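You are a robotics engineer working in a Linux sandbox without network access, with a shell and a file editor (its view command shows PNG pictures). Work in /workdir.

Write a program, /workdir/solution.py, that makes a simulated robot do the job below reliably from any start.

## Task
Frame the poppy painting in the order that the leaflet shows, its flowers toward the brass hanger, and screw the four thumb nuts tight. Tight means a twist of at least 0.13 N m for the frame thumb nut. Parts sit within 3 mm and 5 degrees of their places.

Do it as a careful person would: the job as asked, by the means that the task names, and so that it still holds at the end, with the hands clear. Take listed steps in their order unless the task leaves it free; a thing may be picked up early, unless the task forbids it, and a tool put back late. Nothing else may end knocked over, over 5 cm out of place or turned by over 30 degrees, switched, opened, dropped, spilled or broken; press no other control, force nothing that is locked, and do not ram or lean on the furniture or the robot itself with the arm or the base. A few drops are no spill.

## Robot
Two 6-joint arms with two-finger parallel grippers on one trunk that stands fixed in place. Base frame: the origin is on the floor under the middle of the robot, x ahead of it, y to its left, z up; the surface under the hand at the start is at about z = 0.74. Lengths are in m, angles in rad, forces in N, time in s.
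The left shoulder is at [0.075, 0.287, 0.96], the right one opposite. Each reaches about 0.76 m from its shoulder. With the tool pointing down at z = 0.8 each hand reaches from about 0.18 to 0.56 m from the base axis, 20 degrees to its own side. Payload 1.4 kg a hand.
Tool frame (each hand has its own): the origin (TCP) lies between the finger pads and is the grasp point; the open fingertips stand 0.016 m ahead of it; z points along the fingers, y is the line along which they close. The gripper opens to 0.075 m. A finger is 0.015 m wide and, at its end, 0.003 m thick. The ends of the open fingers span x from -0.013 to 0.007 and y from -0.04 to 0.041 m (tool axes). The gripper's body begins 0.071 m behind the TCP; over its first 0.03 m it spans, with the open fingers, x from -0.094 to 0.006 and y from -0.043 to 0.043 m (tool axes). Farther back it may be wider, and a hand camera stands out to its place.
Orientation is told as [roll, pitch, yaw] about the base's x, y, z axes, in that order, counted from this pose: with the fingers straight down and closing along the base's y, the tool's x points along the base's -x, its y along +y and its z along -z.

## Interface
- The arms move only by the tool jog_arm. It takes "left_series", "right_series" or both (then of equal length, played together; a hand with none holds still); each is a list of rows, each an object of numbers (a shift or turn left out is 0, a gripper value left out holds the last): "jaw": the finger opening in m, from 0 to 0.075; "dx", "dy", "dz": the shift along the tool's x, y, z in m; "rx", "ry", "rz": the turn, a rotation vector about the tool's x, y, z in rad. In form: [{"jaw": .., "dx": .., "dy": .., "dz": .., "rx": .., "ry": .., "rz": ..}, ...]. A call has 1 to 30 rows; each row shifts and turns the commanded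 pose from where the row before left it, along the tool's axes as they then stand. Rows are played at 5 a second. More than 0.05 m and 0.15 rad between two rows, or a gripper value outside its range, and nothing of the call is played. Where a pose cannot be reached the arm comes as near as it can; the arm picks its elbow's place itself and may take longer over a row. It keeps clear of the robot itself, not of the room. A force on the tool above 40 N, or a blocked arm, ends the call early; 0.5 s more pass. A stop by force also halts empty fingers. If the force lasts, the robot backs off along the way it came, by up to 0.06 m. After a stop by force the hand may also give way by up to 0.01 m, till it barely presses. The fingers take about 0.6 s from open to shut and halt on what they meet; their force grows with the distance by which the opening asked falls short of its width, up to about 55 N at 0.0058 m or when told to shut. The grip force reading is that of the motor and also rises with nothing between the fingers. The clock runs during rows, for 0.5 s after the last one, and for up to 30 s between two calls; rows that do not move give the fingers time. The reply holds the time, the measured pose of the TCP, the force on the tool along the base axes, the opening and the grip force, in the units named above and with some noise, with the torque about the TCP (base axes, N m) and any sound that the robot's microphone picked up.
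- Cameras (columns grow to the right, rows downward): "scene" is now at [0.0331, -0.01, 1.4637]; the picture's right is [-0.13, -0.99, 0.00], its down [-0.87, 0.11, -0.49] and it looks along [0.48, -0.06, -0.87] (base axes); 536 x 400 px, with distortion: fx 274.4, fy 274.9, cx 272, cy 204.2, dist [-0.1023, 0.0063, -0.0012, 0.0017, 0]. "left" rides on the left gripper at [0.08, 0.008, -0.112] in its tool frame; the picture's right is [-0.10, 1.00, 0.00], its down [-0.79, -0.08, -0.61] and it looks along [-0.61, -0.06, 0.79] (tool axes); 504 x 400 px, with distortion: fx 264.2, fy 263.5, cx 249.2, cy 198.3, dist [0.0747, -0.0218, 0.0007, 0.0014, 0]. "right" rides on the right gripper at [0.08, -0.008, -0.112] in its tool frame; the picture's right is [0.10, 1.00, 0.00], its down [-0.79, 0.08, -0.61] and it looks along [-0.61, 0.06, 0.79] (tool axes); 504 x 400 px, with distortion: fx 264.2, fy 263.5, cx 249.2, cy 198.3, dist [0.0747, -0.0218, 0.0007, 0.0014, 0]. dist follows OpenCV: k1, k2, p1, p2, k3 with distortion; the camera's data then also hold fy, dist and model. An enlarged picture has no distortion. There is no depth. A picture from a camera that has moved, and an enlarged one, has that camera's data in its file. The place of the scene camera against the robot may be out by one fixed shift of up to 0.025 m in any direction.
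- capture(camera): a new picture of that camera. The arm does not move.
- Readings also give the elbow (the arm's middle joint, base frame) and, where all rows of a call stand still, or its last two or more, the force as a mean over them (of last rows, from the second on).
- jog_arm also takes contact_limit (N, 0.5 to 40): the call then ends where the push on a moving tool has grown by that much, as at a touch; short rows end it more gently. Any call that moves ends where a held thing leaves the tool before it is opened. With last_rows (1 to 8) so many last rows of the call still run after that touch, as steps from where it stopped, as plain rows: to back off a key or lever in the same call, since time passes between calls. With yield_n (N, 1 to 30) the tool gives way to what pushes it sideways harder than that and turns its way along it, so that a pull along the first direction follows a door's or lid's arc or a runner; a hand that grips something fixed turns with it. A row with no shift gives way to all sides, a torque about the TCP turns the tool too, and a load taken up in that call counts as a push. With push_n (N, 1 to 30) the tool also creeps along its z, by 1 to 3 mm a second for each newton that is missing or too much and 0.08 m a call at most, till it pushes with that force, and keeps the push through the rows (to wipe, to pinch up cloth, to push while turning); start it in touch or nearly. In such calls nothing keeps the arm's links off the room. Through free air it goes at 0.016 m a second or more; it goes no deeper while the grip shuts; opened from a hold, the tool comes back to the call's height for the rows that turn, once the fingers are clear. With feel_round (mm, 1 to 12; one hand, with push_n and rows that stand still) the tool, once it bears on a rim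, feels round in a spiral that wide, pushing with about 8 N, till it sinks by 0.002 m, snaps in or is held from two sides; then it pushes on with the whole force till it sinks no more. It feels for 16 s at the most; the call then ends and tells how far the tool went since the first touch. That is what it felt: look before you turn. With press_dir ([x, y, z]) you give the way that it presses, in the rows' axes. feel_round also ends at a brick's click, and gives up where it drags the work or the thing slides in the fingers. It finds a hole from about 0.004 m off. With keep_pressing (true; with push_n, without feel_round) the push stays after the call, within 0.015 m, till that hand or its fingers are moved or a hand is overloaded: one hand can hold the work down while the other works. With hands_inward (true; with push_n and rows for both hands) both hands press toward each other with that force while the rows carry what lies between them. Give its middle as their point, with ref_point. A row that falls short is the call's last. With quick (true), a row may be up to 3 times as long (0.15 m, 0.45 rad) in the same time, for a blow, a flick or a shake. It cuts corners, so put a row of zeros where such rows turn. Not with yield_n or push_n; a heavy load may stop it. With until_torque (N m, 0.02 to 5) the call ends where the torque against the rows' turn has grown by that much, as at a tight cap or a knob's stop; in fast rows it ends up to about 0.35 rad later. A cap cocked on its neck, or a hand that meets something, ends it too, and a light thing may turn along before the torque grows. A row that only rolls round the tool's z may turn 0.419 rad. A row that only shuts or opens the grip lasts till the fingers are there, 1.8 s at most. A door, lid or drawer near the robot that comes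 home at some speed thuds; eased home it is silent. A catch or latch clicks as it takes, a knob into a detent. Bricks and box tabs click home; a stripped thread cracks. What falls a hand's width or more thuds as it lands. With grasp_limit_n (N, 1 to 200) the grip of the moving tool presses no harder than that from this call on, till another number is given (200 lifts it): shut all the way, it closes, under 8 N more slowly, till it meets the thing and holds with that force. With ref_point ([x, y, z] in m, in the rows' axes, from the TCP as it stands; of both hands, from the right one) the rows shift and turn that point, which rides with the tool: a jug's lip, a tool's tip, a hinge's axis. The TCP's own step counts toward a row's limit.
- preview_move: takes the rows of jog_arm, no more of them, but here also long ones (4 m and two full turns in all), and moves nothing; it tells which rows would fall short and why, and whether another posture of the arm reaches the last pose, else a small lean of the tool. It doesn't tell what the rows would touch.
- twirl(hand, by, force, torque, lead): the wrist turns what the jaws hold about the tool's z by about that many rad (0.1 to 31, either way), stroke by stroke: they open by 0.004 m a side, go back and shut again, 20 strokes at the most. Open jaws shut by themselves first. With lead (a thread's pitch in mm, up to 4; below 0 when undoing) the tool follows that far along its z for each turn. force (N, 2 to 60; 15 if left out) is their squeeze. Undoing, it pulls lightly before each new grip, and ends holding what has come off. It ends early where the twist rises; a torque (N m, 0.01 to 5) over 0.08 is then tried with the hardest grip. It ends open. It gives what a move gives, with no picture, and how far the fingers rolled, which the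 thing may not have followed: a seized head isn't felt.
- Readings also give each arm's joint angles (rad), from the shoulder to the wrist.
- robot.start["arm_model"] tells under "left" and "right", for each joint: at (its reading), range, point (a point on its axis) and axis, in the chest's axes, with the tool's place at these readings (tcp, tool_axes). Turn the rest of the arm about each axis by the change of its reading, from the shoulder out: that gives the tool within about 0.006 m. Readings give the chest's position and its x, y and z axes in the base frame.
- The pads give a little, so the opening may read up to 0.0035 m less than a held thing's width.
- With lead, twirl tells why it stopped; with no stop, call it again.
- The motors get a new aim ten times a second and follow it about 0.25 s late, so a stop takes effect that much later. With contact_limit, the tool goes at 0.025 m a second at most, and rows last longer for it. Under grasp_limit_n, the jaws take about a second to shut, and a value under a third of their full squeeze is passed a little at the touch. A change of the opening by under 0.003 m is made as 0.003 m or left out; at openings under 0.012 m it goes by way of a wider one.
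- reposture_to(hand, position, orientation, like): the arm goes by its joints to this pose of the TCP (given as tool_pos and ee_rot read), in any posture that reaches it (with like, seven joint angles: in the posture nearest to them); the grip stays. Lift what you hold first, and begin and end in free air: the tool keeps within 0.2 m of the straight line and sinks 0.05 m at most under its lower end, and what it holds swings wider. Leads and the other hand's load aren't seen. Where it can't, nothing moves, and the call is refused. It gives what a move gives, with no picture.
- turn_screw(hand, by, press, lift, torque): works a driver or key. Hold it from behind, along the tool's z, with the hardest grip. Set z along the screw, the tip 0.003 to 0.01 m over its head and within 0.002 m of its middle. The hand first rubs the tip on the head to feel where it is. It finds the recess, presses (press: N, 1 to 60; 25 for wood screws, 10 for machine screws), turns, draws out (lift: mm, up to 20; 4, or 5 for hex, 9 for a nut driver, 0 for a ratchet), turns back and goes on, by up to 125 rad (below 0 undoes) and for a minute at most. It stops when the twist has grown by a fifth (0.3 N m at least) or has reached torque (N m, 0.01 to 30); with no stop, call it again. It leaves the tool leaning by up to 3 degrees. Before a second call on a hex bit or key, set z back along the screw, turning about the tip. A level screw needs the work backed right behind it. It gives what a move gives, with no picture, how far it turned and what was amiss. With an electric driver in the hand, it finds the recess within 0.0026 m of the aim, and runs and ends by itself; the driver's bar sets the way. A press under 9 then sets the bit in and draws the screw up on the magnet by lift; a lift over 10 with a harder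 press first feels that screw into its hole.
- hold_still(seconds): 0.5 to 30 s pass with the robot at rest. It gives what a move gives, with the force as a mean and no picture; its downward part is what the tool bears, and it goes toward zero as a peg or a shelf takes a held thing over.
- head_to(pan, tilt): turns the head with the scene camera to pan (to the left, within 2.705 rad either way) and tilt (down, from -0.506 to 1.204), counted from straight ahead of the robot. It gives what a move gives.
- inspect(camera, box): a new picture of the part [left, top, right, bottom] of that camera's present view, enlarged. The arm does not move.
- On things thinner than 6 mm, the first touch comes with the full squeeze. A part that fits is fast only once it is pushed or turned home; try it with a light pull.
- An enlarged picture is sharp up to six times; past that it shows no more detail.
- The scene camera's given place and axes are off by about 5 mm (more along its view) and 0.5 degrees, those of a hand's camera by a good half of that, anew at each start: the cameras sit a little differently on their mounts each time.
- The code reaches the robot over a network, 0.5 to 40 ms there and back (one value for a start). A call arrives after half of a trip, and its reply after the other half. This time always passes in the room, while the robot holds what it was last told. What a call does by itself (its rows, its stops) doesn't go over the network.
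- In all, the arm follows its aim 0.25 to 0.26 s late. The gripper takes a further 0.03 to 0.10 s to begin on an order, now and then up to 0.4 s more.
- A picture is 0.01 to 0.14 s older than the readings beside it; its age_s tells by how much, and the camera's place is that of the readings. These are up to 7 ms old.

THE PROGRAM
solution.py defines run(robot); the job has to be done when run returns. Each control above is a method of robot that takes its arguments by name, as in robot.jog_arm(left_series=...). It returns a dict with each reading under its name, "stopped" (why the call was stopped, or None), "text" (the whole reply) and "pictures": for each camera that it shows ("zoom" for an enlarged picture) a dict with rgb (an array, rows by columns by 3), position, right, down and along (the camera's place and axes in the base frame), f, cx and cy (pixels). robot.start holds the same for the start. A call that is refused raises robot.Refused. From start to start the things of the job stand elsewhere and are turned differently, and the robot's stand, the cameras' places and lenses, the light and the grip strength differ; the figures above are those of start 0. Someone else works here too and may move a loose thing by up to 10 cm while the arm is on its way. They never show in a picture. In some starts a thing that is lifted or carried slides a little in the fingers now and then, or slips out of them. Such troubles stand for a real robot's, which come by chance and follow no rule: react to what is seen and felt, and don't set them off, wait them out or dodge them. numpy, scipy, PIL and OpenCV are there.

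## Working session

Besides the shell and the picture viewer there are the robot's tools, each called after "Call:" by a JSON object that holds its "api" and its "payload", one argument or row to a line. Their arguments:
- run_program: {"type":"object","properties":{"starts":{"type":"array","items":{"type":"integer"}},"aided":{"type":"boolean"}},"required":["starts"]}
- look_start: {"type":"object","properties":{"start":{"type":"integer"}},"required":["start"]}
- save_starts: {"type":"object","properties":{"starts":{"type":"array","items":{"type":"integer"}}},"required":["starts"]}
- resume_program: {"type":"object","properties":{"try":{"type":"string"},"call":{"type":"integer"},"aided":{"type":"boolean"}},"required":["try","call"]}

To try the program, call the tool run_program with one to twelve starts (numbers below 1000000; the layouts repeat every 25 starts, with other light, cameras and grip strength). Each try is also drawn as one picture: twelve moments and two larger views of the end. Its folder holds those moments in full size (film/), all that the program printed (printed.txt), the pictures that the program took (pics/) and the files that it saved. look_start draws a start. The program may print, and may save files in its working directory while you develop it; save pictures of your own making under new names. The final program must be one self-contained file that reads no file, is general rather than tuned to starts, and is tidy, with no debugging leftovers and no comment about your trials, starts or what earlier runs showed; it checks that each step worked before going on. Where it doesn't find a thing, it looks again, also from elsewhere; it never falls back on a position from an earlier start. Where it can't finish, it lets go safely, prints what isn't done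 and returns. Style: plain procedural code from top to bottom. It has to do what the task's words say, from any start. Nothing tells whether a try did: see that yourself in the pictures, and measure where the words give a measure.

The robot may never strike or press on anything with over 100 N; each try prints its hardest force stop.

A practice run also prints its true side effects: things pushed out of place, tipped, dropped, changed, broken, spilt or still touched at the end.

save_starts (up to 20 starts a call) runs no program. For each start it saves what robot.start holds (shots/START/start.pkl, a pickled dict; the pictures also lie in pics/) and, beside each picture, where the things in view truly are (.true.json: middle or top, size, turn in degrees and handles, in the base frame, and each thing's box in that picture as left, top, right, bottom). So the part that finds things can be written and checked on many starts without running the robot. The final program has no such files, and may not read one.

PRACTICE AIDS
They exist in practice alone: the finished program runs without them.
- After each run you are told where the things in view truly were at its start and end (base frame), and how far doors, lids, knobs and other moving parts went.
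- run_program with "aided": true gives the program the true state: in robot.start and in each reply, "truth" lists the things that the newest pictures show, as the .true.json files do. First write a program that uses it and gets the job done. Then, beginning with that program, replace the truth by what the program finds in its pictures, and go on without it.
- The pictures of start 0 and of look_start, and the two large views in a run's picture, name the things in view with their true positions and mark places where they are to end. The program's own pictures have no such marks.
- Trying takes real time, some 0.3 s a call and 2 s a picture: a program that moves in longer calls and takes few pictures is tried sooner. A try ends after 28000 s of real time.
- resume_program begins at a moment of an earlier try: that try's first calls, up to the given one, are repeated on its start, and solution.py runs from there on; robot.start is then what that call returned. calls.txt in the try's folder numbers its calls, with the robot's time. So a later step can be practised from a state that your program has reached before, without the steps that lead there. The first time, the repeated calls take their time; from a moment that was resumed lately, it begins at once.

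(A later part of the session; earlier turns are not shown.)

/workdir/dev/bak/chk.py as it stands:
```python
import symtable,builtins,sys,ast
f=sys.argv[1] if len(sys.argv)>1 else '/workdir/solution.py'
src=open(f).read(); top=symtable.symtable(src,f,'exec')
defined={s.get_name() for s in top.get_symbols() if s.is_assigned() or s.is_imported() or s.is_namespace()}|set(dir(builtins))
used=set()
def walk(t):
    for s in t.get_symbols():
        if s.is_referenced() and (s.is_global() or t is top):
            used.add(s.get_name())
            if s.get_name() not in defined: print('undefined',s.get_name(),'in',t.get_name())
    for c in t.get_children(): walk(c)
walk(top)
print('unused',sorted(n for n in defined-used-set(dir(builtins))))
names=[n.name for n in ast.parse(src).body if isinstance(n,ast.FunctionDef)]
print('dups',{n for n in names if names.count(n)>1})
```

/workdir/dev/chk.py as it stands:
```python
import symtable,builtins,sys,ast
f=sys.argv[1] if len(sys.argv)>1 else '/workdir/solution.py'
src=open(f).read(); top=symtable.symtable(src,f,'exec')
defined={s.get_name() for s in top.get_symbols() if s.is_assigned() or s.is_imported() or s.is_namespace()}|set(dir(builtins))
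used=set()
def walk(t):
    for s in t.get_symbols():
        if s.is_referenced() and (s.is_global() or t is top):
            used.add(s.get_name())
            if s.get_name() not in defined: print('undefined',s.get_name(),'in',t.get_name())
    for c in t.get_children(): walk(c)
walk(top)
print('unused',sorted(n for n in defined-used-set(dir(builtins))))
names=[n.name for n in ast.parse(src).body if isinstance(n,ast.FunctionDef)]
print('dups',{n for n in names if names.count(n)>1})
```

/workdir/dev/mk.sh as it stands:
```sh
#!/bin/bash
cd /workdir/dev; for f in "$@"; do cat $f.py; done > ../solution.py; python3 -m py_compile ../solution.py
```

Call:
{"api": "run_program", "payload": {
  "starts": [200,201,202,203,204,205,206,207,208,209,210,211]
}}

```text
start 200: the program ran to its end; ended at 1523 s after 997 calls; force stops 0; side effects: none; picture: runs/055_start200/film.png
truly, at the start (base frame, m): frame back middle [0.507, -0.05, 0.763], turned -95.0 degrees; poppy painting middle [0.457, -0.283, 0.755], turned -73.0 degrees; red window mount middle [0.321, 0.05, 0.755], turned -91.0 degrees; cream window mount middle [0.285, -0.331, 0.755], turned -80.0 degrees; gilt slip middle [0.282, -0.134, 0.755], turned -94.0 degrees; acrylic pane middle [0.293, 0.231, 0.755], turned -92.0 degrees; walnut frame middle [0.504, 0.232, 0.746], turned 67.0 degrees; frame thumb nut middle [0.618, -0.473, 0.746], turned -17.0 degrees; frame thumb nut middle [0.641, -0.182, 0.746], turned -132.0 degrees; frame thumb nut middle [0.716, -0.357, 0.746], turned 87.0 degrees; frame thumb nut middle [0.597, -0.321, 0.746], turned -159.0 degrees; sheet rest middle [0.321, 0.05, 0.747], turned -91.0 degrees; red tube middle [0.313, -0.539, 0.748], turned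 -5.0 degrees; sheet rest middle [0.293, 0.231, 0.747], turned -92.0 degrees; sheet rest middle [0.285, -0.331, 0.747], turned -80.0 degrees; white box right front ear middle [0.278, -0.652, 0.741], turned to -0.0 degrees (shut 90.0, open 0.0)
truly, at the end (base frame, m): frame back middle [0.465, -0.075, 0.763], turned -47.0 degrees; poppy painting middle [0.457, -0.083, 0.749], turned -47.0 degrees; red window mount middle [0.457, -0.083, 0.752], turned -47.0 degrees; cream window mount middle [0.457, -0.083, 0.755], turned 133.0 degrees; gilt slip middle [0.457, -0.083, 0.758], turned -47.0 degrees; acrylic pane middle [0.456, -0.083, 0.761], turned -47.0 degrees; walnut frame middle [0.457, -0.083, 0.769], turned 133.0 degrees; frame thumb nut middle [0.445, 0.023, 0.782], turned 19.0 degrees; frame thumb nut middle [0.351, -0.066, 0.782], turned -92.0 degrees; frame thumb nut middle [0.562, -0.1, 0.782], turned 128.0 degrees; frame thumb nut middle [0.467, -0.19, 0.782], turned -104.0 degrees; red tube middle [0.313, -0.539, 0.748], turned -5.0 degrees; sheet rest middle [0.293, 0.227, 0.747], turned -90.0 degrees; sheet rest middle [0.285, -0.331, 0.747], turned -80.0 degrees; white box right front ear middle [0.278, -0.652, 0.741], turned to -0.0 degrees (shut 90.0, open 0.0); white box inner wall middle [0.383, -0.6, 0.741], turned to -0.0 degrees (shut 90.0, open 0.0)
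truly, parts that move: white box right front ear turns from 90 (shut) to 0 (open) degrees: -0 at the start, -0 to -0 on the way, -0 at the end; white box inner wall turns from 90 (shut) to 0 (open) degrees: -0 at the start, -0 to -0 on the way, -0 at the end; white box wall top turns from 90 (shut) to 0 (open) degrees: -0 at the start, -0 to -0 on the way, -0 at the end; white box left front ear turns from 90 (shut) to 0 (open) degrees: -0 at the start, -0 to -0 on the way, -0 at the end
The painting is framed and the four nuts are tight.

start 201: the program ran to its end; ended at 1437 s after 908 calls; force stops 0; side effects: none; picture: runs/055_start201/film.png
truly, at the start (base frame, m): frame back middle [0.429, 0.131, 0.763], turned -96.0 degrees; poppy painting middle [0.44, -0.132, 0.755], turned -88.0 degrees; red window mount middle [0.243, 0.161, 0.755], turned -78.0 degrees; cream window mount middle [0.229, -0.208, 0.755], turned -84.0 degrees; gilt slip middle [0.254, -0.023, 0.755], turned -91.0 degrees; acrylic pane middle [0.282, 0.376, 0.755], turned -89.0 degrees; walnut frame middle [0.482, 0.394, 0.746], turned 108.0 degrees; frame thumb nut middle [0.381, -0.321, 0.746], turned 9.0 degrees; frame thumb nut middle [0.322, -0.183, 0.746], turned 119.0 degrees; frame thumb nut middle [0.449, -0.02, 0.746], turned 146.0 degrees; frame thumb nut middle [0.547, -0.231, 0.746], turned 168.0 degrees; red tube middle [0.263, -0.439, 0.748], turned -5.0 degrees; white box inner wall middle [0.333, -0.5, 0.741], turned to -0.0 degrees (shut 90.0, open 0.0); blue tin middle [0.398, -0.435, 0.749], turned 2.0 degrees; white box wall top middle [0.333, -0.526, 0.741], turned to -0.0 degrees (shut 90.0, open 0.0); white box right front ear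 middle [0.228, -0.552, 0.741], turned to -0.0 degrees (shut 90.0, open 0.0)
truly, at the end (base frame, m): frame back middle [0.424, 0.052, 0.763], turned -8.0 degrees; poppy painting middle [0.422, 0.041, 0.749], turned -8.0 degrees; red window mount middle [0.423, 0.04, 0.752], turned 172.0 degrees; cream window mount middle [0.422, 0.04, 0.755], turned 172.0 degrees; gilt slip middle [0.422, 0.04, 0.758], turned 172.0 degrees; acrylic pane middle [0.422, 0.04, 0.761], turned -8.0 degrees; walnut frame middle [0.422, 0.04, 0.769], turned -8.0 degrees; frame thumb nut middle [0.346, 0.116, 0.782], turned 28.0 degrees; frame thumb nut middle [0.497, -0.035, 0.782], turned -73.0 degrees; frame thumb nut middle [0.515, 0.093, 0.782], turned -94.0 degrees; frame thumb nut middle [0.329, -0.012, 0.782], turned 177.0 degrees; red tube middle [0.263, -0.439, 0.748], turned -5.0 degrees; sheet rest middle [0.283, 0.369, 0.747], turned -87.0 degrees; white box right front ear middle [0.228, -0.552, 0.741], turned to -0.0 degrees (shut 90.0, open 0.0); white box inner wall middle [0.333, -0.5, 0.741], turned to -0.0 degrees (shut 90.0, open 0.0); white box wall top middle [0.333, -0.526, 0.741], turned to -0.0 degrees (shut 90.0, open 0.0)
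truly, parts that move: white box inner wall turns from 90 (shut) to 0 (open) degrees: -0 at the start, -0 to -0 on the way, -0 at the end; white box wall top turns from 90 (shut) to 0 (open) degrees: -0 at the start, -0 to -0 on the way, -0 at the end; white box right front ear turns from 90 (shut) to 0 (open) degrees: -0 at the start, -0 to -0 on the way, -0 at the end
The painting is framed and the four nuts are tight.

start 202: the program ran to its end; ended at 1572 s after 974 calls; force stops 0; side effects: none; picture: runs/055_start202/film.png
truly, at the start (base frame, m): frame back middle [0.482, -0.035, 0.763], turned 86.0 degrees; poppy painting middle [0.473, -0.277, 0.755], turned -102.0 degrees; red window mount middle [0.279, 0.032, 0.755], turned -96.0 degrees; cream window mount middle [0.317, -0.359, 0.755], turned -97.0 degrees; gilt slip middle [0.284, -0.179, 0.755], turned -87.0 degrees; acrylic pane middle [0.308, 0.219, 0.755], turned -71.0 degrees; walnut frame middle [0.496, 0.201, 0.746], turned -77.0 degrees; frame thumb nut middle [0.567, -0.397, 0.746], turned -64.0 degrees; frame thumb nut middle [0.22, -0.294, 0.746], turned -68.0 degrees; frame thumb nut middle [0.596, -0.232, 0.746], turned -95.0 degrees; frame thumb nut middle [0.454, -0.494, 0.746], turned 6.0 degrees; sheet rest middle [0.279, 0.032, 0.747], turned -96.0 degrees; sheet rest middle [0.317, -0.359, 0.747], turned -97.0 degrees; sheet rest middle [0.473, -0.277, 0.747], turned -102.0 degrees; sheet rest middle [0.284, -0.179, 0.747], turned -87.0 degrees; sheet rest middle [0.308, 0.219, 0.747], turned -71.0 degrees
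truly, at the end (base frame, m): frame back middle [0.434, -0.093, 0.763], turned -64.0 degrees; poppy painting middle [0.424, -0.098, 0.749], turned -64.0 degrees; red window mount middle [0.424, -0.098, 0.752], turned -64.0 degrees; cream window mount middle [0.424, -0.099, 0.755], turned 116.0 degrees; gilt slip middle [0.423, -0.098, 0.758], turned -64.0 degrees; acrylic pane middle [0.423, -0.098, 0.761], turned -64.0 degrees; walnut frame middle [0.423, -0.098, 0.769], turned -64.0 degrees; frame thumb nut middle [0.519, -0.146, 0.782], turned -30.0 degrees; frame thumb nut middle [0.444, 0.007, 0.782], turned -127.0 degrees; frame thumb nut middle [0.327, -0.051, 0.782], turned -37.0 degrees; frame thumb nut middle [0.402, -0.203, 0.782], turned 59.0 degrees; sheet rest middle [0.309, 0.218, 0.747], turned -70.0 degrees; red tube middle [0.313, -0.589, 0.748], turned -5.0 degrees; sheet rest middle [0.317, -0.359, 0.747], turned -97.0 degrees; white box right front ear middle [0.278, -0.702, 0.741], turned to -0.0 degrees (shut 90.0, open 0.0); white box inner wall middle [0.383, -0.65, 0.741], turned to -0.0 degrees (shut 90.0, open 0.0)
truly, parts that move: white box inner wall turns from 90 (shut) to 0 (open) degrees: -0 at the start, -0 to -0 on the way, -0 at the end; white box right front ear turns from 90 (shut) to 0 (open) degrees: -0 at the start, -0 to -0 on the way, -0 at the end; white box wall top turns from 90 (shut) to 0 (open) degrees: -0 at the start, -0 to -0 on the way, -0 at the end
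Setback: the frame slipped out of the fingers
The painting is framed and the four nuts are tight.

start 203: the program ran to its end; ended at 1421 s after 886 calls; force stops 0; side effects: none; picture: runs/055_start203/film.png
truly, at the start (base frame, m): frame back middle [0.51, 0.076, 0.763], turned -136.0 degrees; poppy painting middle [0.512, -0.161, 0.755], turned -116.0 degrees; red window mount middle [0.309, 0.201, 0.755], turned -90.0 degrees; cream window mount middle [0.331, -0.193, 0.755], turned -93.0 degrees; gilt slip middle [0.302, 0.002, 0.755], turned -85.0 degrees; acrylic pane middle [0.319, 0.406, 0.755], turned -67.0 degrees; walnut frame middle [0.609, 0.347, 0.746], turned -25.0 degrees; frame thumb nut middle [0.485, -0.305, 0.746], turned 6.0 degrees; frame thumb nut middle [0.548, -0.342, 0.746], turned 31.0 degrees; frame thumb nut middle [0.624, -0.174, 0.746], turned 174.0 degrees; frame thumb nut middle [0.334, -0.312, 0.746], turned -162.0 degrees; sheet rest middle [0.331, -0.193, 0.747], turned -93.0 degrees; sheet rest middle [0.309, 0.201, 0.747], turned -90.0 degrees; sheet rest middle [0.512, -0.161, 0.747], turned -116.0 degrees; sheet rest middle [0.302, 0.002, 0.747], turned -85.0 degrees; sheet rest middle [0.319, 0.406, 0.747], turned -67.0 degrees
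truly, at the end (base frame, m): frame back middle [0.472, 0.008, 0.763], turned 0.0 degrees; poppy painting middle [0.472, -0.004, 0.749], turned 0.0 degrees; red window mount middle [0.473, -0.004, 0.752], turned -180.0 degrees; cream window mount middle [0.473, -0.004, 0.755], turned 0.0 degrees; gilt slip middle [0.472, -0.004, 0.758], turned -180.0 degrees; acrylic pane middle [0.472, -0.004, 0.761], turned 0.0 degrees; walnut frame middle [0.472, -0.004, 0.769], turned 0.0 degrees; frame thumb nut middle [0.558, -0.069, 0.782], turned 164.0 degrees; frame thumb nut middle [0.557, 0.061, 0.782], turned 178.0 degrees; frame thumb nut middle [0.388, -0.069, 0.782], turned 166.0 degrees; frame thumb nut middle [0.387, 0.061, 0.782], turned -131.0 degrees; sheet rest middle [0.321, 0.403, 0.747], turned -68.0 degrees; red tube middle [0.313, -0.439, 0.748], turned -5.0 degrees; white box right front ear middle [0.278, -0.552, 0.741], turned to -0.0 degrees (shut 90.0, open 0.0); sheet rest middle [0.309, 0.201, 0.747], turned -90.0 degrees; white box inner wall middle [0.383, -0.5, 0.741], turned to -0.0 degrees (shut 90.0, open 0.0)
truly, parts that move: white box right front ear turns from 90 (shut) to 0 (open) degrees: -0 at the start, -0 to -0 on the way, -0 at the end; white box inner wall turns from 90 (shut) to 0 (open) degrees: -0 at the start, -0 to -0 on the way, -0 at the end; white box left front ear turns from 90 (shut) to 0 (open) degrees: -0 at the start, -0 to -0 on the way, -0 at the end; white box wall top turns from 90 (shut) to 0 (open) degrees: -0 at the start, -0 to -0 on the way, -0 at the end
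The painting is framed and the four nuts are tight.

start 204: the program ran to its end; ended at 1662 s after 1076 calls; force stops 0; side effects: none; picture: runs/055_start204/film.png
truly, at the start (base frame, m): frame back middle [0.539, 0.132, 0.763], turned -91.0 degrees; poppy painting middle [0.524, -0.191, 0.755], turned -80.0 degrees; red window mount middle [0.353, 0.194, 0.755], turned -77.0 degrees; cream window mount middle [0.345, -0.209, 0.755], turned -79.0 degrees; gilt slip middle [0.348, -0.003, 0.755], turned -100.0 degrees; acrylic pane middle [0.349, 0.374, 0.755], turned -88.0 degrees; walnut frame middle [0.55, 0.343, 0.746], turned 174.0 degrees; frame thumb nut middle [0.335, -0.338, 0.746], turned 70.0 degrees; frame thumb nut middle [0.588, -0.058, 0.746], turned -7.0 degrees; frame thumb nut middle [0.567, -0.301, 0.746], turned 91.0 degrees; frame thumb nut middle [0.636, -0.067, 0.746], turned -155.0 degrees; sheet rest middle [0.353, 0.194, 0.747], turned -77.0 degrees; red tube middle [0.363, -0.439, 0.748], turned -5.0 degrees; white box right front ear middle [0.328, -0.551, 0.741], turned to -0.0 degrees (shut 90.0, open 0.0); sheet rest middle [0.349, 0.374, 0.747], turned -88.0 degrees; white box inner wall middle [0.433, -0.5, 0.741], turned to -0.0 degrees (shut 90.0, open 0.0)
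truly, at the end (base frame, m): frame back middle [0.486, 0.082, 0.763], turned 41.0 degrees; poppy painting middle [0.494, 0.073, 0.749], turned 40.0 degrees; red window mount middle [0.494, 0.073, 0.752], turned 40.0 degrees; cream window mount middle [0.495, 0.073, 0.755], turned 41.0 degrees; gilt slip middle [0.494, 0.073, 0.758], turned 40.0 degrees; acrylic pane middle [0.495, 0.073, 0.761], turned 40.0 degrees; walnut frame middle [0.495, 0.073, 0.769], turned -140.0 degrees; frame thumb nut middle [0.516, 0.177, 0.782], turned -96.0 degrees; frame thumb nut middle [0.472, -0.032, 0.782], turned -13.0 degrees; frame thumb nut middle [0.601, 0.078, 0.782], turned -70.0 degrees; frame thumb nut middle [0.387, 0.067, 0.782], turned -144.0 degrees; sheet rest middle [0.349, 0.373, 0.747], turned -88.0 degrees; white box right front ear middle [0.328, -0.551, 0.741], turned to -0.0 degrees (shut 90.0, open 0.0); red tube middle [0.363, -0.439, 0.748], turned -5.0 degrees; sheet rest middle [0.353, 0.194, 0.747], turned -77.0 degrees; white box right side middle [0.328, -0.653, 0.741], turned to -0.0 degrees (shut 90.0, open 0.0)
truly, parts that move: white box right front ear turns from 90 (shut) to 0 (open) degrees: -0 at the start, -0 to -0 on the way, -0 at the end; white box inner wall turns from 90 (shut) to 0 (open) degrees: -0 at the start, -0 to -0 on the way, -0 at the end; white box wall top turns from 90 (shut) to 0 (open) degrees: -0 at the start, -0 to -0 on the way, -0 at the end; white box right side turns from 90 (shut) to 0 (open) degrees: -0 at the start, -0 to -0 on the way, -0 at the end
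Setback: the fingers did not close on the part
The painting is framed and the four nuts are tight.

start 205: the program ran to its end; ended at 1579 s after 1024 calls; force stops 0; side effects: none; picture: runs/055_start205/film.png
truly, at the start (base frame, m): frame back middle [0.52, 0.101, 0.763], turned -96.0 degrees; poppy painting middle [0.491, -0.17, 0.755], turned -89.0 degrees; red window mount middle [0.33, 0.156, 0.755], turned -98.0 degrees; cream window mount middle [0.336, -0.22, 0.755], turned -89.0 degrees; gilt slip middle [0.336, -0.027, 0.755], turned -89.0 degrees; acrylic pane middle [0.335, 0.351, 0.755], turned -89.0 degrees; walnut frame middle [0.553, 0.381, 0.746], turned -22.0 degrees; frame thumb nut middle [0.598, -0.038, 0.746], turned -45.0 degrees; frame thumb nut middle [0.613, -0.251, 0.746], turned 163.0 degrees; frame thumb nut middle [0.486, -0.379, 0.746], turned 118.0 degrees; frame thumb nut middle [0.527, -0.301, 0.746], turned -100.0 degrees; sheet rest middle [0.33, 0.156, 0.747], turned -98.0 degrees; red tube middle [0.363, -0.439, 0.748], turned -5.0 degrees; white box right front ear middle [0.328, -0.552, 0.741], turned to -0.0 degrees (shut 90.0, open 0.0); sheet rest middle [0.335, 0.351, 0.747], turned -89.0 degrees; white box inner wall middle [0.433, -0.5, 0.741], turned to -0.0 degrees (shut 90.0, open 0.0)
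truly, at the end (base frame, m): frame back middle [0.482, 0.007, 0.763], turned 118.0 degrees; poppy painting middle [0.492, 0.013, 0.749], turned 118.0 degrees; red window mount middle [0.493, 0.013, 0.752], turned 118.0 degrees; cream window mount middle [0.493, 0.013, 0.755], turned 118.0 degrees; gilt slip middle [0.493, 0.013, 0.758], turned 118.0 degrees; acrylic pane middle [0.492, 0.013, 0.761], turned 118.0 degrees; walnut frame middle [0.493, 0.013, 0.769], turned 118.0 degrees; frame thumb nut middle [0.59, -0.031, 0.782], turned 33.0 degrees; frame thumb nut middle [0.395, 0.057, 0.782], turned -172.0 degrees; frame thumb nut middle [0.475, -0.093, 0.782], turned -115.0 degrees; frame thumb nut middle [0.51, 0.119, 0.782], turned 119.0 degrees; sheet rest middle [0.335, 0.349, 0.747], turned -88.0 degrees; white box right front ear middle [0.328, -0.552, 0.741], turned to -0.0 degrees (shut 90.0, open 0.0); red tube middle [0.363, -0.439, 0.748], turned -5.0 degrees; sheet rest middle [0.33, 0.156, 0.747], turned -98.0 degrees; white box right side middle [0.327, -0.654, 0.741], turned to -0.0 degrees (shut 90.0, open 0.0)
truly, parts that move: white box right front ear turns from 90 (shut) to 0 (open) degrees: -0 at the start, -0 to -0 on the way, -0 at the end; white box inner wall turns from 90 (shut) to 0 (open) degrees: -0 at the start, -0 to -0 on the way, -0 at the end; white box wall top turns from 90 (shut) to 0 (open) degrees: -0 at the start, -0 to -0 on the way, -0 at the end; white box right side turns from 90 (shut) to 0 (open) degrees: -0 at the start, -0 to -0 on the way, -0 at the end; white box left front ear turns from 90 (shut) to 0 (open) degrees: -0 at the start, -0 to -0 on the way, -0 at the end; white box front wall turns from 90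 (shut) to 0 (open) degrees: -0 at the start, -0 to -0 on the way, -0 at the end
The painting is framed and the four nuts are tight.

start 206: the program ran to its end; ended at 1535 s after 995 calls; force stops 0; side effects: none; picture: runs/055_start206/film.png
truly, at the start (base frame, m): frame back middle [0.588, -0.055, 0.763], turned -91.0 degrees; poppy painting middle [0.591, -0.259, 0.755], turned -91.0 degrees; red window mount middle [0.372, 0.064, 0.755], turned -91.0 degrees; cream window mount middle [0.392, -0.316, 0.755], turned -83.0 degrees; gilt slip middle [0.415, -0.104, 0.755], turned -89.0 degrees; acrylic pane middle [0.402, 0.276, 0.755], turned -96.0 degrees; walnut frame middle [0.578, 0.265, 0.746], turned -75.0 degrees; frame thumb nut middle [0.677, -0.24, 0.746], turned -13.0 degrees; frame thumb nut middle [0.462, -0.444, 0.746], turned 116.0 degrees; frame thumb nut middle [0.489, -0.266, 0.746], turned 172.0 degrees; frame thumb nut middle [0.506, -0.461, 0.746], turned 26.0 degrees; sheet rest middle [0.372, 0.064, 0.747], turned -91.0 degrees; sheet rest middle [0.415, -0.104, 0.747], turned -89.0 degrees; sheet rest middle [0.392, -0.316, 0.747], turned -83.0 degrees; sheet rest middle [0.402, 0.276, 0.747], turned -96.0 degrees; sheet rest middle [0.591, -0.259, 0.747], turned -91.0 degrees
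truly, at the end (base frame, m): frame back middle [0.558, -0.014, 0.763], turned 140.0 degrees; poppy painting middle [0.566, -0.005, 0.749], turned 140.0 degrees; red window mount middle [0.566, -0.005, 0.752], turned 140.0 degrees; cream window mount middle [0.566, -0.005, 0.755], turned 140.0 degrees; gilt slip middle [0.566, -0.005, 0.758], turned 140.0 degrees; acrylic pane middle [0.566, -0.004, 0.761], turned 140.0 degrees; walnut frame middle [0.566, -0.005, 0.769], turned 140.0 degrees; frame thumb nut middle [0.459, 0.0, 0.782], turned -9.0 degrees; frame thumb nut middle [0.673, -0.01, 0.782], turned -112.0 degrees; frame thumb nut middle [0.542, 0.099, 0.782], turned 28.0 degrees; frame thumb nut middle [0.589, -0.109, 0.782], turned 46.0 degrees; sheet rest middle [0.402, 0.276, 0.747], turned -95.0 degrees; red tube middle [0.413, -0.539, 0.748], turned -5.0 degrees; white box right front ear middle [0.378, -0.652, 0.741], turned to -0.0 degrees (shut 90.0, open 0.0); sheet rest middle [0.392, -0.316, 0.747], turned -83.0 degrees; white box inner wall middle [0.483, -0.6, 0.741], turned to -0.0 degrees (shut 90.0, open 0.0)
truly, parts that move: white box right front ear turns from 90 (shut) to 0 (open) degrees: -0 at the start, -0 to -0 on the way, -0 at the end; white box inner wall turns from 90 (shut) to 0 (open) degrees: -0 at the start, -0 to -0 on the way, -0 at the end; white box wall top turns from 90 (shut) to 0 (open) degrees: -0 at the start, -0 to -0 on the way, -0 at the end
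Setback: the nut 2 slipped out of the fingers
Setback: the fingers did not close on the part
The painting is framed and the four nuts are tight.

start 207: the program ran to its end; ended at 1595 s after 996 calls; force stops 0; side effects: none; picture: runs/055_start207/film.png
truly, at the start (base frame, m): frame back middle [0.609, 0.085, 0.763], turned 78.0 degrees; poppy painting middle [0.649, -0.157, 0.755], turned -88.0 degrees; red window mount middle [0.431, 0.12, 0.755], turned -89.0 degrees; cream window mount middle [0.403, -0.257, 0.755], turned -90.0 degrees; gilt slip middle [0.392, -0.058, 0.755], turned -100.0 degrees; acrylic pane middle [0.435, 0.346, 0.755], turned -92.0 degrees; walnut frame middle [0.635, 0.348, 0.746], turned -124.0 degrees; frame thumb nut middle [0.747, -0.304, 0.746], turned -11.0 degrees; frame thumb nut middle [0.318, -0.287, 0.746], turned 138.0 degrees; frame thumb nut middle [0.559, -0.421, 0.746], turned -168.0 degrees; frame thumb nut middle [0.523, -0.254, 0.746], turned 37.0 degrees; sheet rest middle [0.431, 0.12, 0.747], turned -89.0 degrees; red tube middle [0.413, -0.489, 0.748], turned -5.0 degrees; sheet rest middle [0.435, 0.346, 0.747], turned -92.0 degrees; white box right front ear middle [0.378, -0.602, 0.741], turned to -0.0 degrees (shut 90.0, open 0.0); sheet rest middle [0.403, -0.257, 0.747], turned -90.0 degrees
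truly, at the end (base frame, m): frame back middle [0.547, 0.006, 0.763], turned -152.0 degrees; poppy painting middle [0.541, 0.016, 0.749], turned -152.0 degrees; red window mount middle [0.541, 0.017, 0.752], turned -152.0 degrees; cream window mount middle [0.541, 0.017, 0.755], turned -152.0 degrees; gilt slip middle [0.541, 0.016, 0.758], turned -152.0 degrees; acrylic pane middle [0.541, 0.016, 0.761], turned 28.0 degrees; walnut frame middle [0.541, 0.016, 0.769], turned 28.0 degrees; frame thumb nut middle [0.436, 0.034, 0.782], turned -16.0 degrees; frame thumb nut middle [0.647, -0.001, 0.782], turned -23.0 degrees; frame thumb nut middle [0.497, -0.081, 0.782], turned -152.0 degrees; frame thumb nut middle [0.586, 0.114, 0.782], turned -151.0 degrees; red tube middle [0.413, -0.489, 0.748], turned -5.0 degrees; sheet rest middle [0.435, 0.346, 0.747], turned -92.0 degrees; white box right front ear middle [0.378, -0.602, 0.741], turned to -0.0 degrees (shut 90.0, open 0.0); sheet rest middle [0.403, -0.257, 0.747], turned -90.0 degrees; white box right side middle [0.377, -0.704, 0.741], turned to -0.0 degrees (shut 90.0, open 0.0)
truly, parts that move: white box right front ear turns from 90 (shut) to 0 (open) degrees: -0 at the start, -0 to -0 on the way, -0 at the end; white box inner wall turns from 90 (shut) to 0 (open) degrees: -0 at the start, -0 to -0 on the way, -0 at the end; white box wall top turns from 90 (shut) to 0 (open) degrees: -0 at the start, -0 to -0 on the way, -0 at the end; white box right side turns from 90 (shut) to 0 (open) degrees: -0 at the start, -0 to -0 on the way, -0 at the end; white box left front ear turns from 90 (shut) to 0 (open) degrees: -0 at the start, -0 to -0 on the way, -0 at the end
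Setback: the fingers did not close on the part
The painting is framed and the four nuts are tight.

start 208: the program ran to its end; ended at 1482 s after 959 calls; force stops 0; side effects: none; picture: runs/055_start208/film.png
truly, at the start (base frame, m): frame back middle [0.536, -0.034, 0.763], turned -101.0 degrees; poppy painting middle [0.558, -0.264, 0.755], turned -119.0 degrees; red window mount middle [0.338, 0.097, 0.755], turned -103.0 degrees; cream window mount middle [0.348, -0.295, 0.755], turned -92.0 degrees; gilt slip middle [0.354, -0.113, 0.755], turned -84.0 degrees; acrylic pane middle [0.369, 0.306, 0.755], turned -83.0 degrees; walnut frame middle [0.577, 0.266, 0.746], turned -75.0 degrees; frame thumb nut middle [0.709, -0.306, 0.746], turned -38.0 degrees; frame thumb nut middle [0.441, -0.227, 0.746], turned 138.0 degrees; frame thumb nut middle [0.453, -0.46, 0.746], turned -132.0 degrees; frame thumb nut middle [0.527, -0.45, 0.746], turned -120.0 degrees; sheet rest middle [0.338, 0.097, 0.747], turned -103.0 degrees; red tube middle [0.363, -0.539, 0.748], turned -5.0 degrees; sheet rest middle [0.354, -0.113, 0.747], turned -84.0 degrees; sheet rest middle [0.369, 0.306, 0.747], turned -83.0 degrees; white box right front ear middle [0.328, -0.652, 0.741], turned to -0.0 degrees (shut 90.0, open 0.0)
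truly, at the end (base frame, m): frame back middle [0.504, -0.065, 0.763], turned 61.0 degrees; poppy painting middle [0.514, -0.071, 0.749], turned 61.0 degrees; red window mount middle [0.514, -0.07, 0.752], turned 61.0 degrees; cream window mount middle [0.514, -0.07, 0.755], turned -119.0 degrees; gilt slip middle [0.514, -0.07, 0.758], turned 61.0 degrees; acrylic pane middle [0.514, -0.071, 0.761], turned 61.0 degrees; walnut frame middle [0.513, -0.07, 0.769], turned 61.0 degrees; frame thumb nut middle [0.529, -0.176, 0.782], turned -46.0 degrees; frame thumb nut middle [0.612, -0.028, 0.782], turned -71.0 degrees; frame thumb nut middle [0.499, 0.035, 0.782], turned -133.0 degrees; frame thumb nut middle [0.416, -0.113, 0.782], turned -145.0 degrees; sheet rest middle [0.37, 0.306, 0.747], turned -82.0 degrees; red tube middle [0.363, -0.539, 0.748], turned -5.0 degrees; white box right front ear middle [0.328, -0.652, 0.741], turned to -0.0 degrees (shut 90.0, open 0.0); sheet rest middle [0.348, -0.295, 0.747], turned -92.0 degrees; white box inner wall middle [0.433, -0.6, 0.741], turned to -0.0 degrees (shut 90.0, open 0.0)
truly, parts that move: white box right front ear turns from 90 (shut) to 0 (open) degrees: -0 at the start, -0 to -0 on the way, -0 at the end; white box inner wall turns from 90 (shut) to 0 (open) degrees: -0 at the start, -0 to -0 on the way, -0 at the end; white box wall top turns from 90 (shut) to 0 (open) degrees: -0 at the start, -0 to -0 on the way, -0 at the end
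The painting is framed and the four nuts are tight.

start 209: the program ran to its end; ended at 1452 s after 924 calls; force stops 0; side effects: none; picture: runs/055_start209/film.png
truly, at the start (base frame, m): frame back middle [0.448, 0.11, 0.763], turned -98.0 degrees; poppy painting middle [0.412, -0.139, 0.755], turned -111.0 degrees; red window mount middle [0.24, 0.193, 0.755], turned -79.0 degrees; cream window mount middle [0.229, -0.236, 0.755], turned -91.0 degrees; gilt slip middle [0.238, -0.031, 0.755], turned -89.0 degrees; acrylic pane middle [0.282, 0.409, 0.755], turned -112.0 degrees; walnut frame middle [0.51, 0.424, 0.746], turned 42.0 degrees; frame thumb nut middle [0.521, -0.094, 0.746], turned 150.0 degrees; frame thumb nut middle [0.542, -0.267, 0.746], turned -140.0 degrees; frame thumb nut middle [0.585, -0.378, 0.746], turned 96.0 degrees; frame thumb nut middle [0.346, -0.313, 0.746], turned 27.0 degrees; red tube middle [0.263, -0.439, 0.748], turned -5.0 degrees; white box inner wall middle [0.333, -0.5, 0.741], turned to -0.0 degrees (shut 90.0, open 0.0); white box wall top middle [0.333, -0.526, 0.741], turned to -0.0 degrees (shut 90.0, open 0.0); blue tin middle [0.398, -0.435, 0.749], turned 2.0 degrees; white box right front ear middle [0.228, -0.552, 0.741], turned to -0.0 degrees (shut 90.0, open 0.0)
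truly, at the end (base frame, m): frame back middle [0.388, 0.074, 0.763], turned 88.0 degrees; poppy painting middle [0.4, 0.073, 0.749], turned 88.0 degrees; red window mount middle [0.4, 0.074, 0.752], turned -92.0 degrees; cream window mount middle [0.4, 0.074, 0.755], turned -92.0 degrees; gilt slip middle [0.4, 0.073, 0.758], turned -91.0 degrees; acrylic pane middle [0.4, 0.074, 0.761], turned 89.0 degrees; walnut frame middle [0.401, 0.073, 0.769], turned -92.0 degrees; frame thumb nut middle [0.468, 0.156, 0.782], turned 18.0 degrees; frame thumb nut middle [0.338, 0.16, 0.782], turned 101.0 degrees; frame thumb nut middle [0.463, -0.014, 0.782], turned 124.0 degrees; frame thumb nut middle [0.333, -0.01, 0.782], turned 51.0 degrees; red tube middle [0.263, -0.439, 0.748], turned -5.0 degrees; sheet rest middle [0.28, 0.405, 0.747], turned -112.0 degrees; white box right front ear middle [0.228, -0.552, 0.741], turned to -0.0 degrees (shut 90.0, open 0.0); sheet rest middle [0.24, 0.193, 0.747], turned -79.0 degrees; white box inner wall middle [0.333, -0.5, 0.741], turned to -0.0 degrees (shut 90.0, open 0.0)
truly, parts that move: white box inner wall turns from 90 (shut) to 0 (open) degrees: -0 at the start, -0 to -0 on the way, -0 at the end; white box wall top turns from 90 (shut) to 0 (open) degrees: -0 at the start, -0 to -0 on the way, -0 at the end; white box right front ear turns from 90 (shut) to 0 (open) degrees: -0 at the start, -0 to -0 on the way, -0 at the end; white box left front ear turns from 90 (shut) to 0 (open) degrees: -0 at the start, -0 to -0 on the way, -0 at the end
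Setback: the cream slipped out of the fingers
The painting is framed and the four nuts are tight.

start 210: the program ran to its end; ended at 1460 s after 937 calls; force stops 0; side effects: none; picture: runs/055_start210/film.png
truly, at the start (base frame, m): frame back middle [0.572, -0.03, 0.763], turned 162.0 degrees; poppy painting middle [0.546, -0.256, 0.755], turned -90.0 degrees; red window mount middle [0.34, 0.059, 0.755], turned -89.0 degrees; cream window mount middle [0.35, -0.312, 0.755], turned -91.0 degrees; gilt slip middle [0.344, -0.109, 0.755], turned -90.0 degrees; acrylic pane middle [0.364, 0.269, 0.755], turned -96.0 degrees; walnut frame middle [0.571, 0.246, 0.746], turned 95.0 degrees; frame thumb nut middle [0.561, -0.399, 0.746], turned 94.0 degrees; frame thumb nut middle [0.458, -0.253, 0.746], turned -176.0 degrees; frame thumb nut middle [0.512, -0.399, 0.746], turned 110.0 degrees; frame thumb nut middle [0.662, -0.184, 0.746], turned -172.0 degrees; sheet rest middle [0.34, 0.059, 0.747], turned -89.0 degrees; red tube middle [0.363, -0.539, 0.748], turned -5.0 degrees; sheet rest middle [0.35, -0.312, 0.747], turned -91.0 degrees; white box right front ear middle [0.328, -0.651, 0.741], turned to -0.0 degrees (shut 90.0, open 0.0); sheet rest middle [0.344, -0.109, 0.747], turned -90.0 degrees
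truly, at the end (base frame, m): frame back middle [0.486, -0.101, 0.763], turned 87.0 degrees; poppy painting middle [0.498, -0.103, 0.749], turned 87.0 degrees; red window mount middle [0.498, -0.101, 0.752], turned 87.0 degrees; cream window mount middle [0.498, -0.101, 0.755], turned -93.0 degrees; gilt slip middle [0.498, -0.102, 0.758], turned 87.0 degrees; acrylic pane middle [0.499, -0.102, 0.761], turned 87.0 degrees; walnut frame middle [0.498, -0.102, 0.769], turned -93.0 degrees; frame thumb nut middle [0.438, -0.014, 0.782], turned 134.0 degrees; frame thumb nut middle [0.567, -0.02, 0.782], turned 1.0 degrees; frame thumb nut middle [0.429, -0.184, 0.782], turned 107.0 degrees; frame thumb nut middle [0.559, -0.19, 0.782], turned 159.0 degrees; sheet rest middle [0.364, 0.269, 0.747], turned -96.0 degrees; red tube middle [0.363, -0.539, 0.748], turned -5.0 degrees; sheet rest middle [0.35, -0.312, 0.747], turned -91.0 degrees; white box right front ear middle [0.328, -0.651, 0.741], turned to -0.0 degrees (shut 90.0, open 0.0); white box inner wall middle [0.433, -0.6, 0.741], turned to -0.0 degrees (shut 90.0, open 0.0)
truly, parts that move: white box right front ear turns from 90 (shut) to 0 (open) degrees: -0 at the start, -0 to -0 on the way, -0 at the end; white box inner wall turns from 90 (shut) to 0 (open) degrees: -0 at the start, -0 to -0 on the way, -0 at the end
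Setback: the frame is not where it was
The painting is framed and the four nuts are tight.

start 211: the program ran to its end; ended at 1562 s after 1004 calls; force stops 0; side effects: none; picture: runs/055_start211/film.png
truly, at the start (base frame, m): frame back middle [0.591, -0.024, 0.763], turned 173.0 degrees; poppy painting middle [0.59, -0.314, 0.755], turned -96.0 degrees; red window mount middle [0.407, 0.052, 0.755], turned -91.0 degrees; cream window mount middle [0.393, -0.369, 0.755], turned -89.0 degrees; gilt slip middle [0.396, -0.176, 0.755], turned -85.0 degrees; acrylic pane middle [0.412, 0.225, 0.755], turned -89.0 degrees; walnut frame middle [0.59, 0.281, 0.746], turned -76.0 degrees; frame thumb nut middle [0.497, -0.369, 0.746], turned 129.0 degrees; frame thumb nut middle [0.514, -0.444, 0.746], turned -167.0 degrees; frame thumb nut middle [0.574, -0.2, 0.746], turned -55.0 degrees; frame thumb nut middle [0.71, -0.526, 0.746], turned -31.0 degrees; sheet rest middle [0.396, -0.176, 0.747], turned -85.0 degrees; sheet rest middle [0.407, 0.052, 0.747], turned -91.0 degrees; sheet rest middle [0.393, -0.369, 0.747], turned -89.0 degrees; sheet rest middle [0.412, 0.225, 0.747], turned -89.0 degrees; sheet rest middle [0.59, -0.314, 0.747], turned -96.0 degrees
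truly, at the end (base frame, m): frame back middle [0.555, -0.105, 0.763], turned 113.0 degrees; poppy painting middle [0.565, -0.1, 0.749], turned 113.0 degrees; red window mount middle [0.566, -0.1, 0.752], turned 113.0 degrees; cream window mount middle [0.565, -0.101, 0.755], turned 113.0 degrees; gilt slip middle [0.565, -0.1, 0.758], turned 113.0 degrees; acrylic pane middle [0.566, -0.1, 0.761], turned 113.0 degrees; walnut frame middle [0.566, -0.101, 0.769], turned 113.0 degrees; frame thumb nut middle [0.659, -0.153, 0.782], turned -119.0 degrees; frame thumb nut middle [0.539, -0.204, 0.782], turned -36.0 degrees; frame thumb nut middle [0.592, 0.003, 0.782], turned 100.0 degrees; frame thumb nut middle [0.473, -0.048, 0.782], turned -11.0 degrees; sheet rest middle [0.393, -0.369, 0.747], turned -89.0 degrees; sheet rest middle [0.413, 0.225, 0.747], turned -88.0 degrees; red tube middle [0.413, -0.588, 0.748], turned -5.0 degrees; white box right front ear middle [0.378, -0.701, 0.741], turned to -0.0 degrees (shut 90.0, open 0.0); sheet rest middle [0.396, -0.176, 0.747], turned -85.0 degrees
truly, parts that move: white box right front ear turns from 90 (shut) to 0 (open) degrees: -0 at the start, -0 to -0 on the way, -0 at the end; white box inner wall turns from 90 (shut) to 0 (open) degrees: -0 at the start, -0 to -0 on the way, -0 at the end; white box left front ear turns from 90 (shut) to 0 (open) degrees: -0 at the start, -0 to -0 on the way, -0 at the end; white box wall top turns from 90 (shut) to 0 (open) degrees: -0 at the start, -0 to -0 on the way, -0 at the end
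Setback: the fingers did not close on the part
The painting is framed and the four nuts are tight.
```

```bash
cd /workdir/runs; ls 055_start200 055_start200/film; ls 055_start200/pics | head -5; ls 055_start200/pics | wc -l; tail -12 055_start200/calls.txt | cut -c1-400; cat 055_start200/printed.txt; df -h /workdir | tail -1; du -sh /workdir/runs
```

```text
055_start200:
calls.txt
film
film.png
pics
printed.txt
solution.py

055_start200/film:
00_0s.png
01_49s.png
02_106s.png
03_179s.png
04_302s.png
05_461s.png
06_620s.png
07_779s.png
08_946s.png
09_1148s.png
10_1294s.png
11_1523s.png
000_left.json
000_left.png
000_right.json
000_right.png
000_scene.json
604
986 1508.3 s jog_arm
987 1509.2 s jog_arm
988 1509.9 s jog_arm
989 1510.7 s jog_arm
990 1511.6 s jog_arm
991 1512.3 s jog_arm
992 1513.0 s jog_arm
993 1513.8 s jog_arm
994 1515.7 s jog_arm
995 1517.2 s jog_arm
996 1522.6 s jog_arm
997 1523.4 s reposture_to
The painting is framed and the four nuts are tight.
/dev/vda        252G   29G   53G  36% /
27G	/workdir/runs
```

View /workdir/runs/055_start211/film.png

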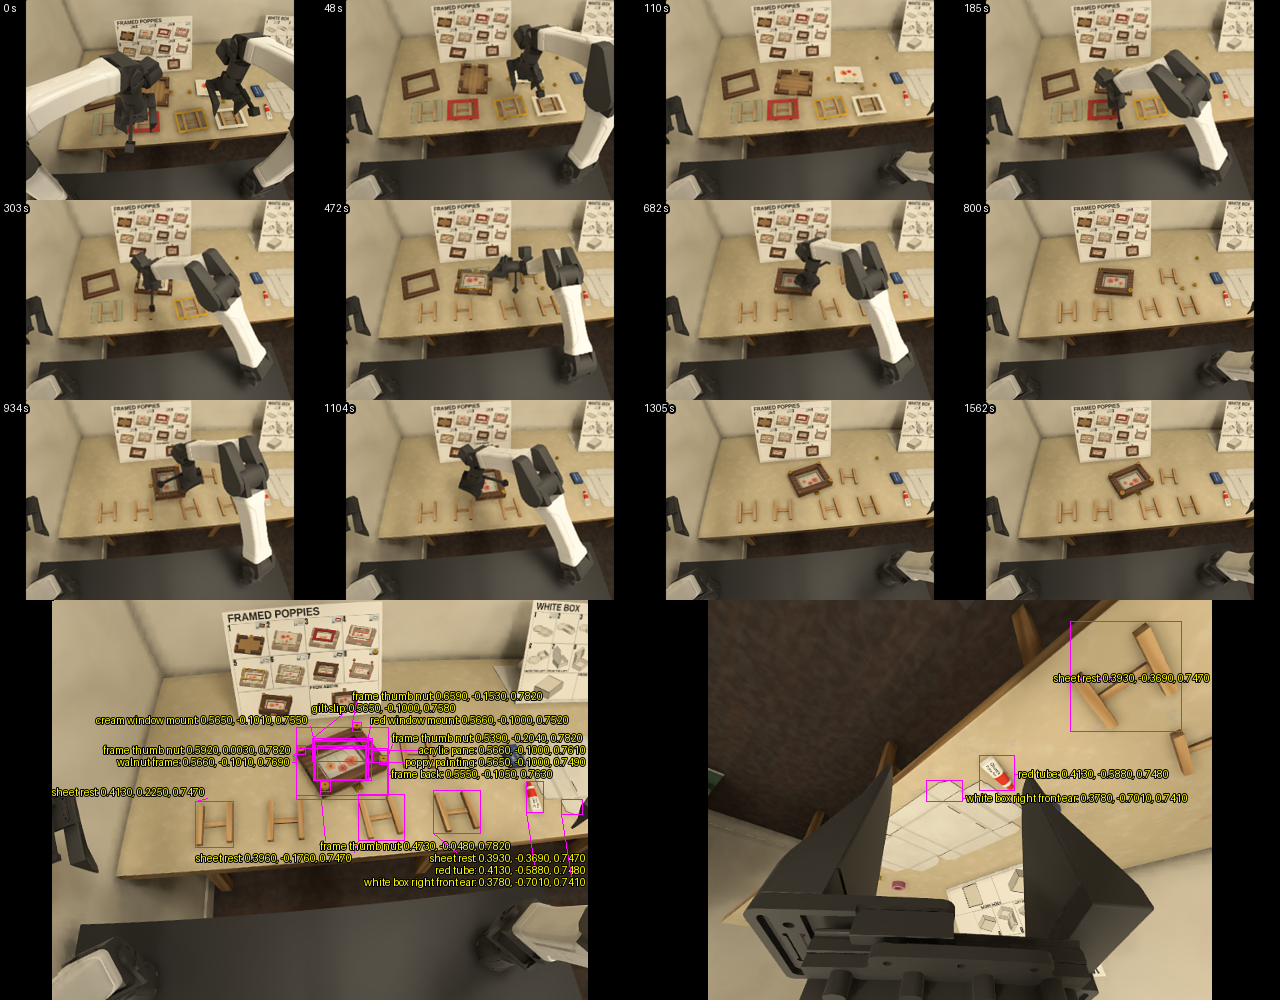

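```bash
cd /workdir/runs && cat > /tmp/ends.py <<'E'
import sys,glob
from PIL import Image, ImageDraw
runs=sorted(glob.glob('/workdir/runs/%s_*'%sys.argv[1])); W,H=400,300
im=Image.new('RGB',(W*4,H*((len(runs)+3)//4)))
for k,r in enumerate(runs):
    f=sorted(glob.glob(r+'/film/*.png'))[-1]; a=Image.open(f).convert('RGB'); w,h=a.size
    a=a.crop((int(w*.17),int(h*.24),int(w*.83),int(h*.9))).resize((W,H),Image.LANCZOS)
    ImageDraw.Draw(a).text((4,4),r.split('/')[-1],fill=(0,0,255)); im.paste(a,(k%4*W,k//4*H))
im.save('/tmp/a.png')
E
python3 /tmp/ends.py 055; for s in 200 204 206 207 211; do echo $s $(grep head_to 055_start$s/calls.txt | awk '{printf "%s(%ds) ", $1, $2}'); done
```

```text
200 5(8s) 228(436s) 260(475s) 417(703s) 448(740s) 590(946s) 619(982s) 787(1216s) 811(1255s) 840(1294s)
204 5(7s) 239(450s) 264(487s) 425(715s) 492(803s) 620(988s) 644(1030s) 665(1066s) 695(1104s) 899(1399s) 929(1439s)
206 5(8s) 244(440s) 390(647s) 413(691s) 435(724s) 581(932s) 606(961s) 629(989s) 783(1212s) 804(1254s) 824(1287s) 852(1325s)
207 5(8s) 57(110s) 270(514s) 293(549s) 442(764s) 598(992s) 620(1034s) 642(1076s) 665(1104s) 816(1328s) 845(1367s)
211 5(8s) 55(102s) 299(550s) 324(582s) 478(799s) 501(842s) 645(1047s) 799(1264s) 820(1305s) 849(1342s)
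```

View /tmp/a.png

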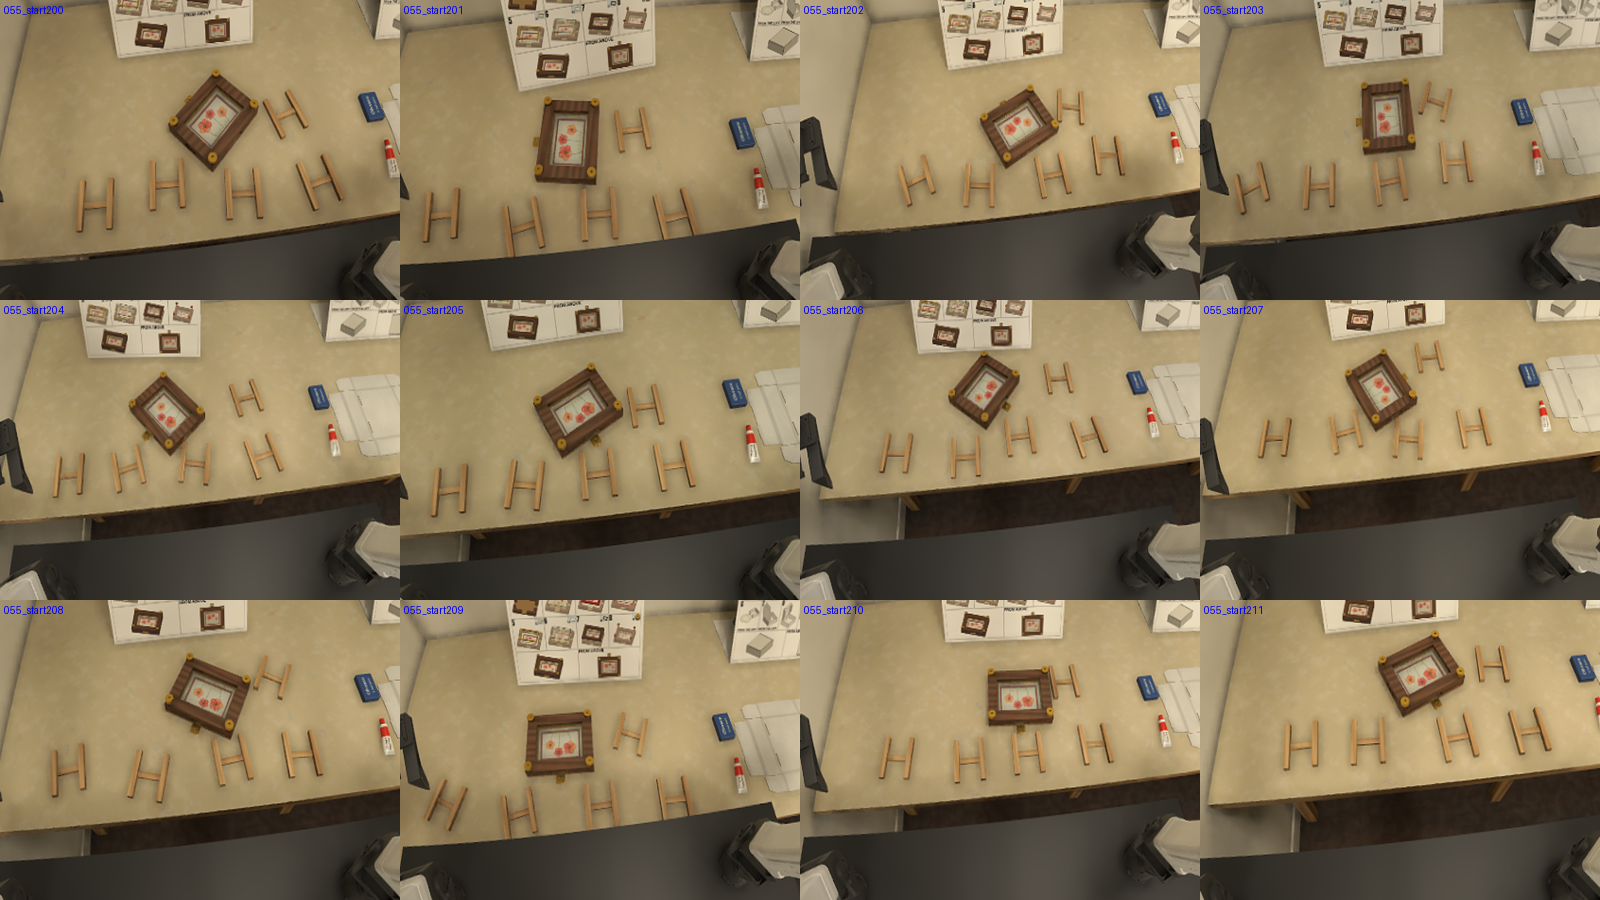

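```bash
cd /workdir/dev && ./mk.sh geo kin vis ctl plan act find shove lay nut trail main && python3 chk.py; cd /workdir/runs && ls | head -80 | tr '\n' ' '; for d in 0[0-3]* 04[0-7]*; do rm -rf $d/v[0-9]*.pkl $d/pics; done; du -sh /workdir/runs
```

```text
unused ['run', 'unmark']
dups {'view_of'}
002_start1 004_start4 005_start4 006_start1 007_start4 007_start5 008_start5 009_start1 010_start24 011_start24 012_start24 013_start24 014_start24 015_start24 016_start24 016_start7 017_start21 018_start24 019_start24 020_start21 020_start30 021_start24 021_start5 022_start24 023_start13 023_start21 023_start24 023_start5 024_start46 024_start49 025_start24 026_start24 027_start24 028_start24 029_start24 030_start24 031_start52 031_start57 031_start60 031_start61 031_start65 031_start66 031_start69 031_start70 031_start71 031_start73 032_start2 032_start21 032_start24 033_start2 034_start2 035_start2 036_start11 036_start12 036_start19 036_start2 036_start7 037_start11 037_start19 037_start2 038_start100 038_start101 038_start103 038_start104 038_start105 038_start106 038_start107 038_start108 038_start109 038_start110 038_start111 038_start112 039_start100 040_start101 040_start104 040_start105 040_start106 040_start107 040_start112 040_start113 22G	/workdir/runs
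```

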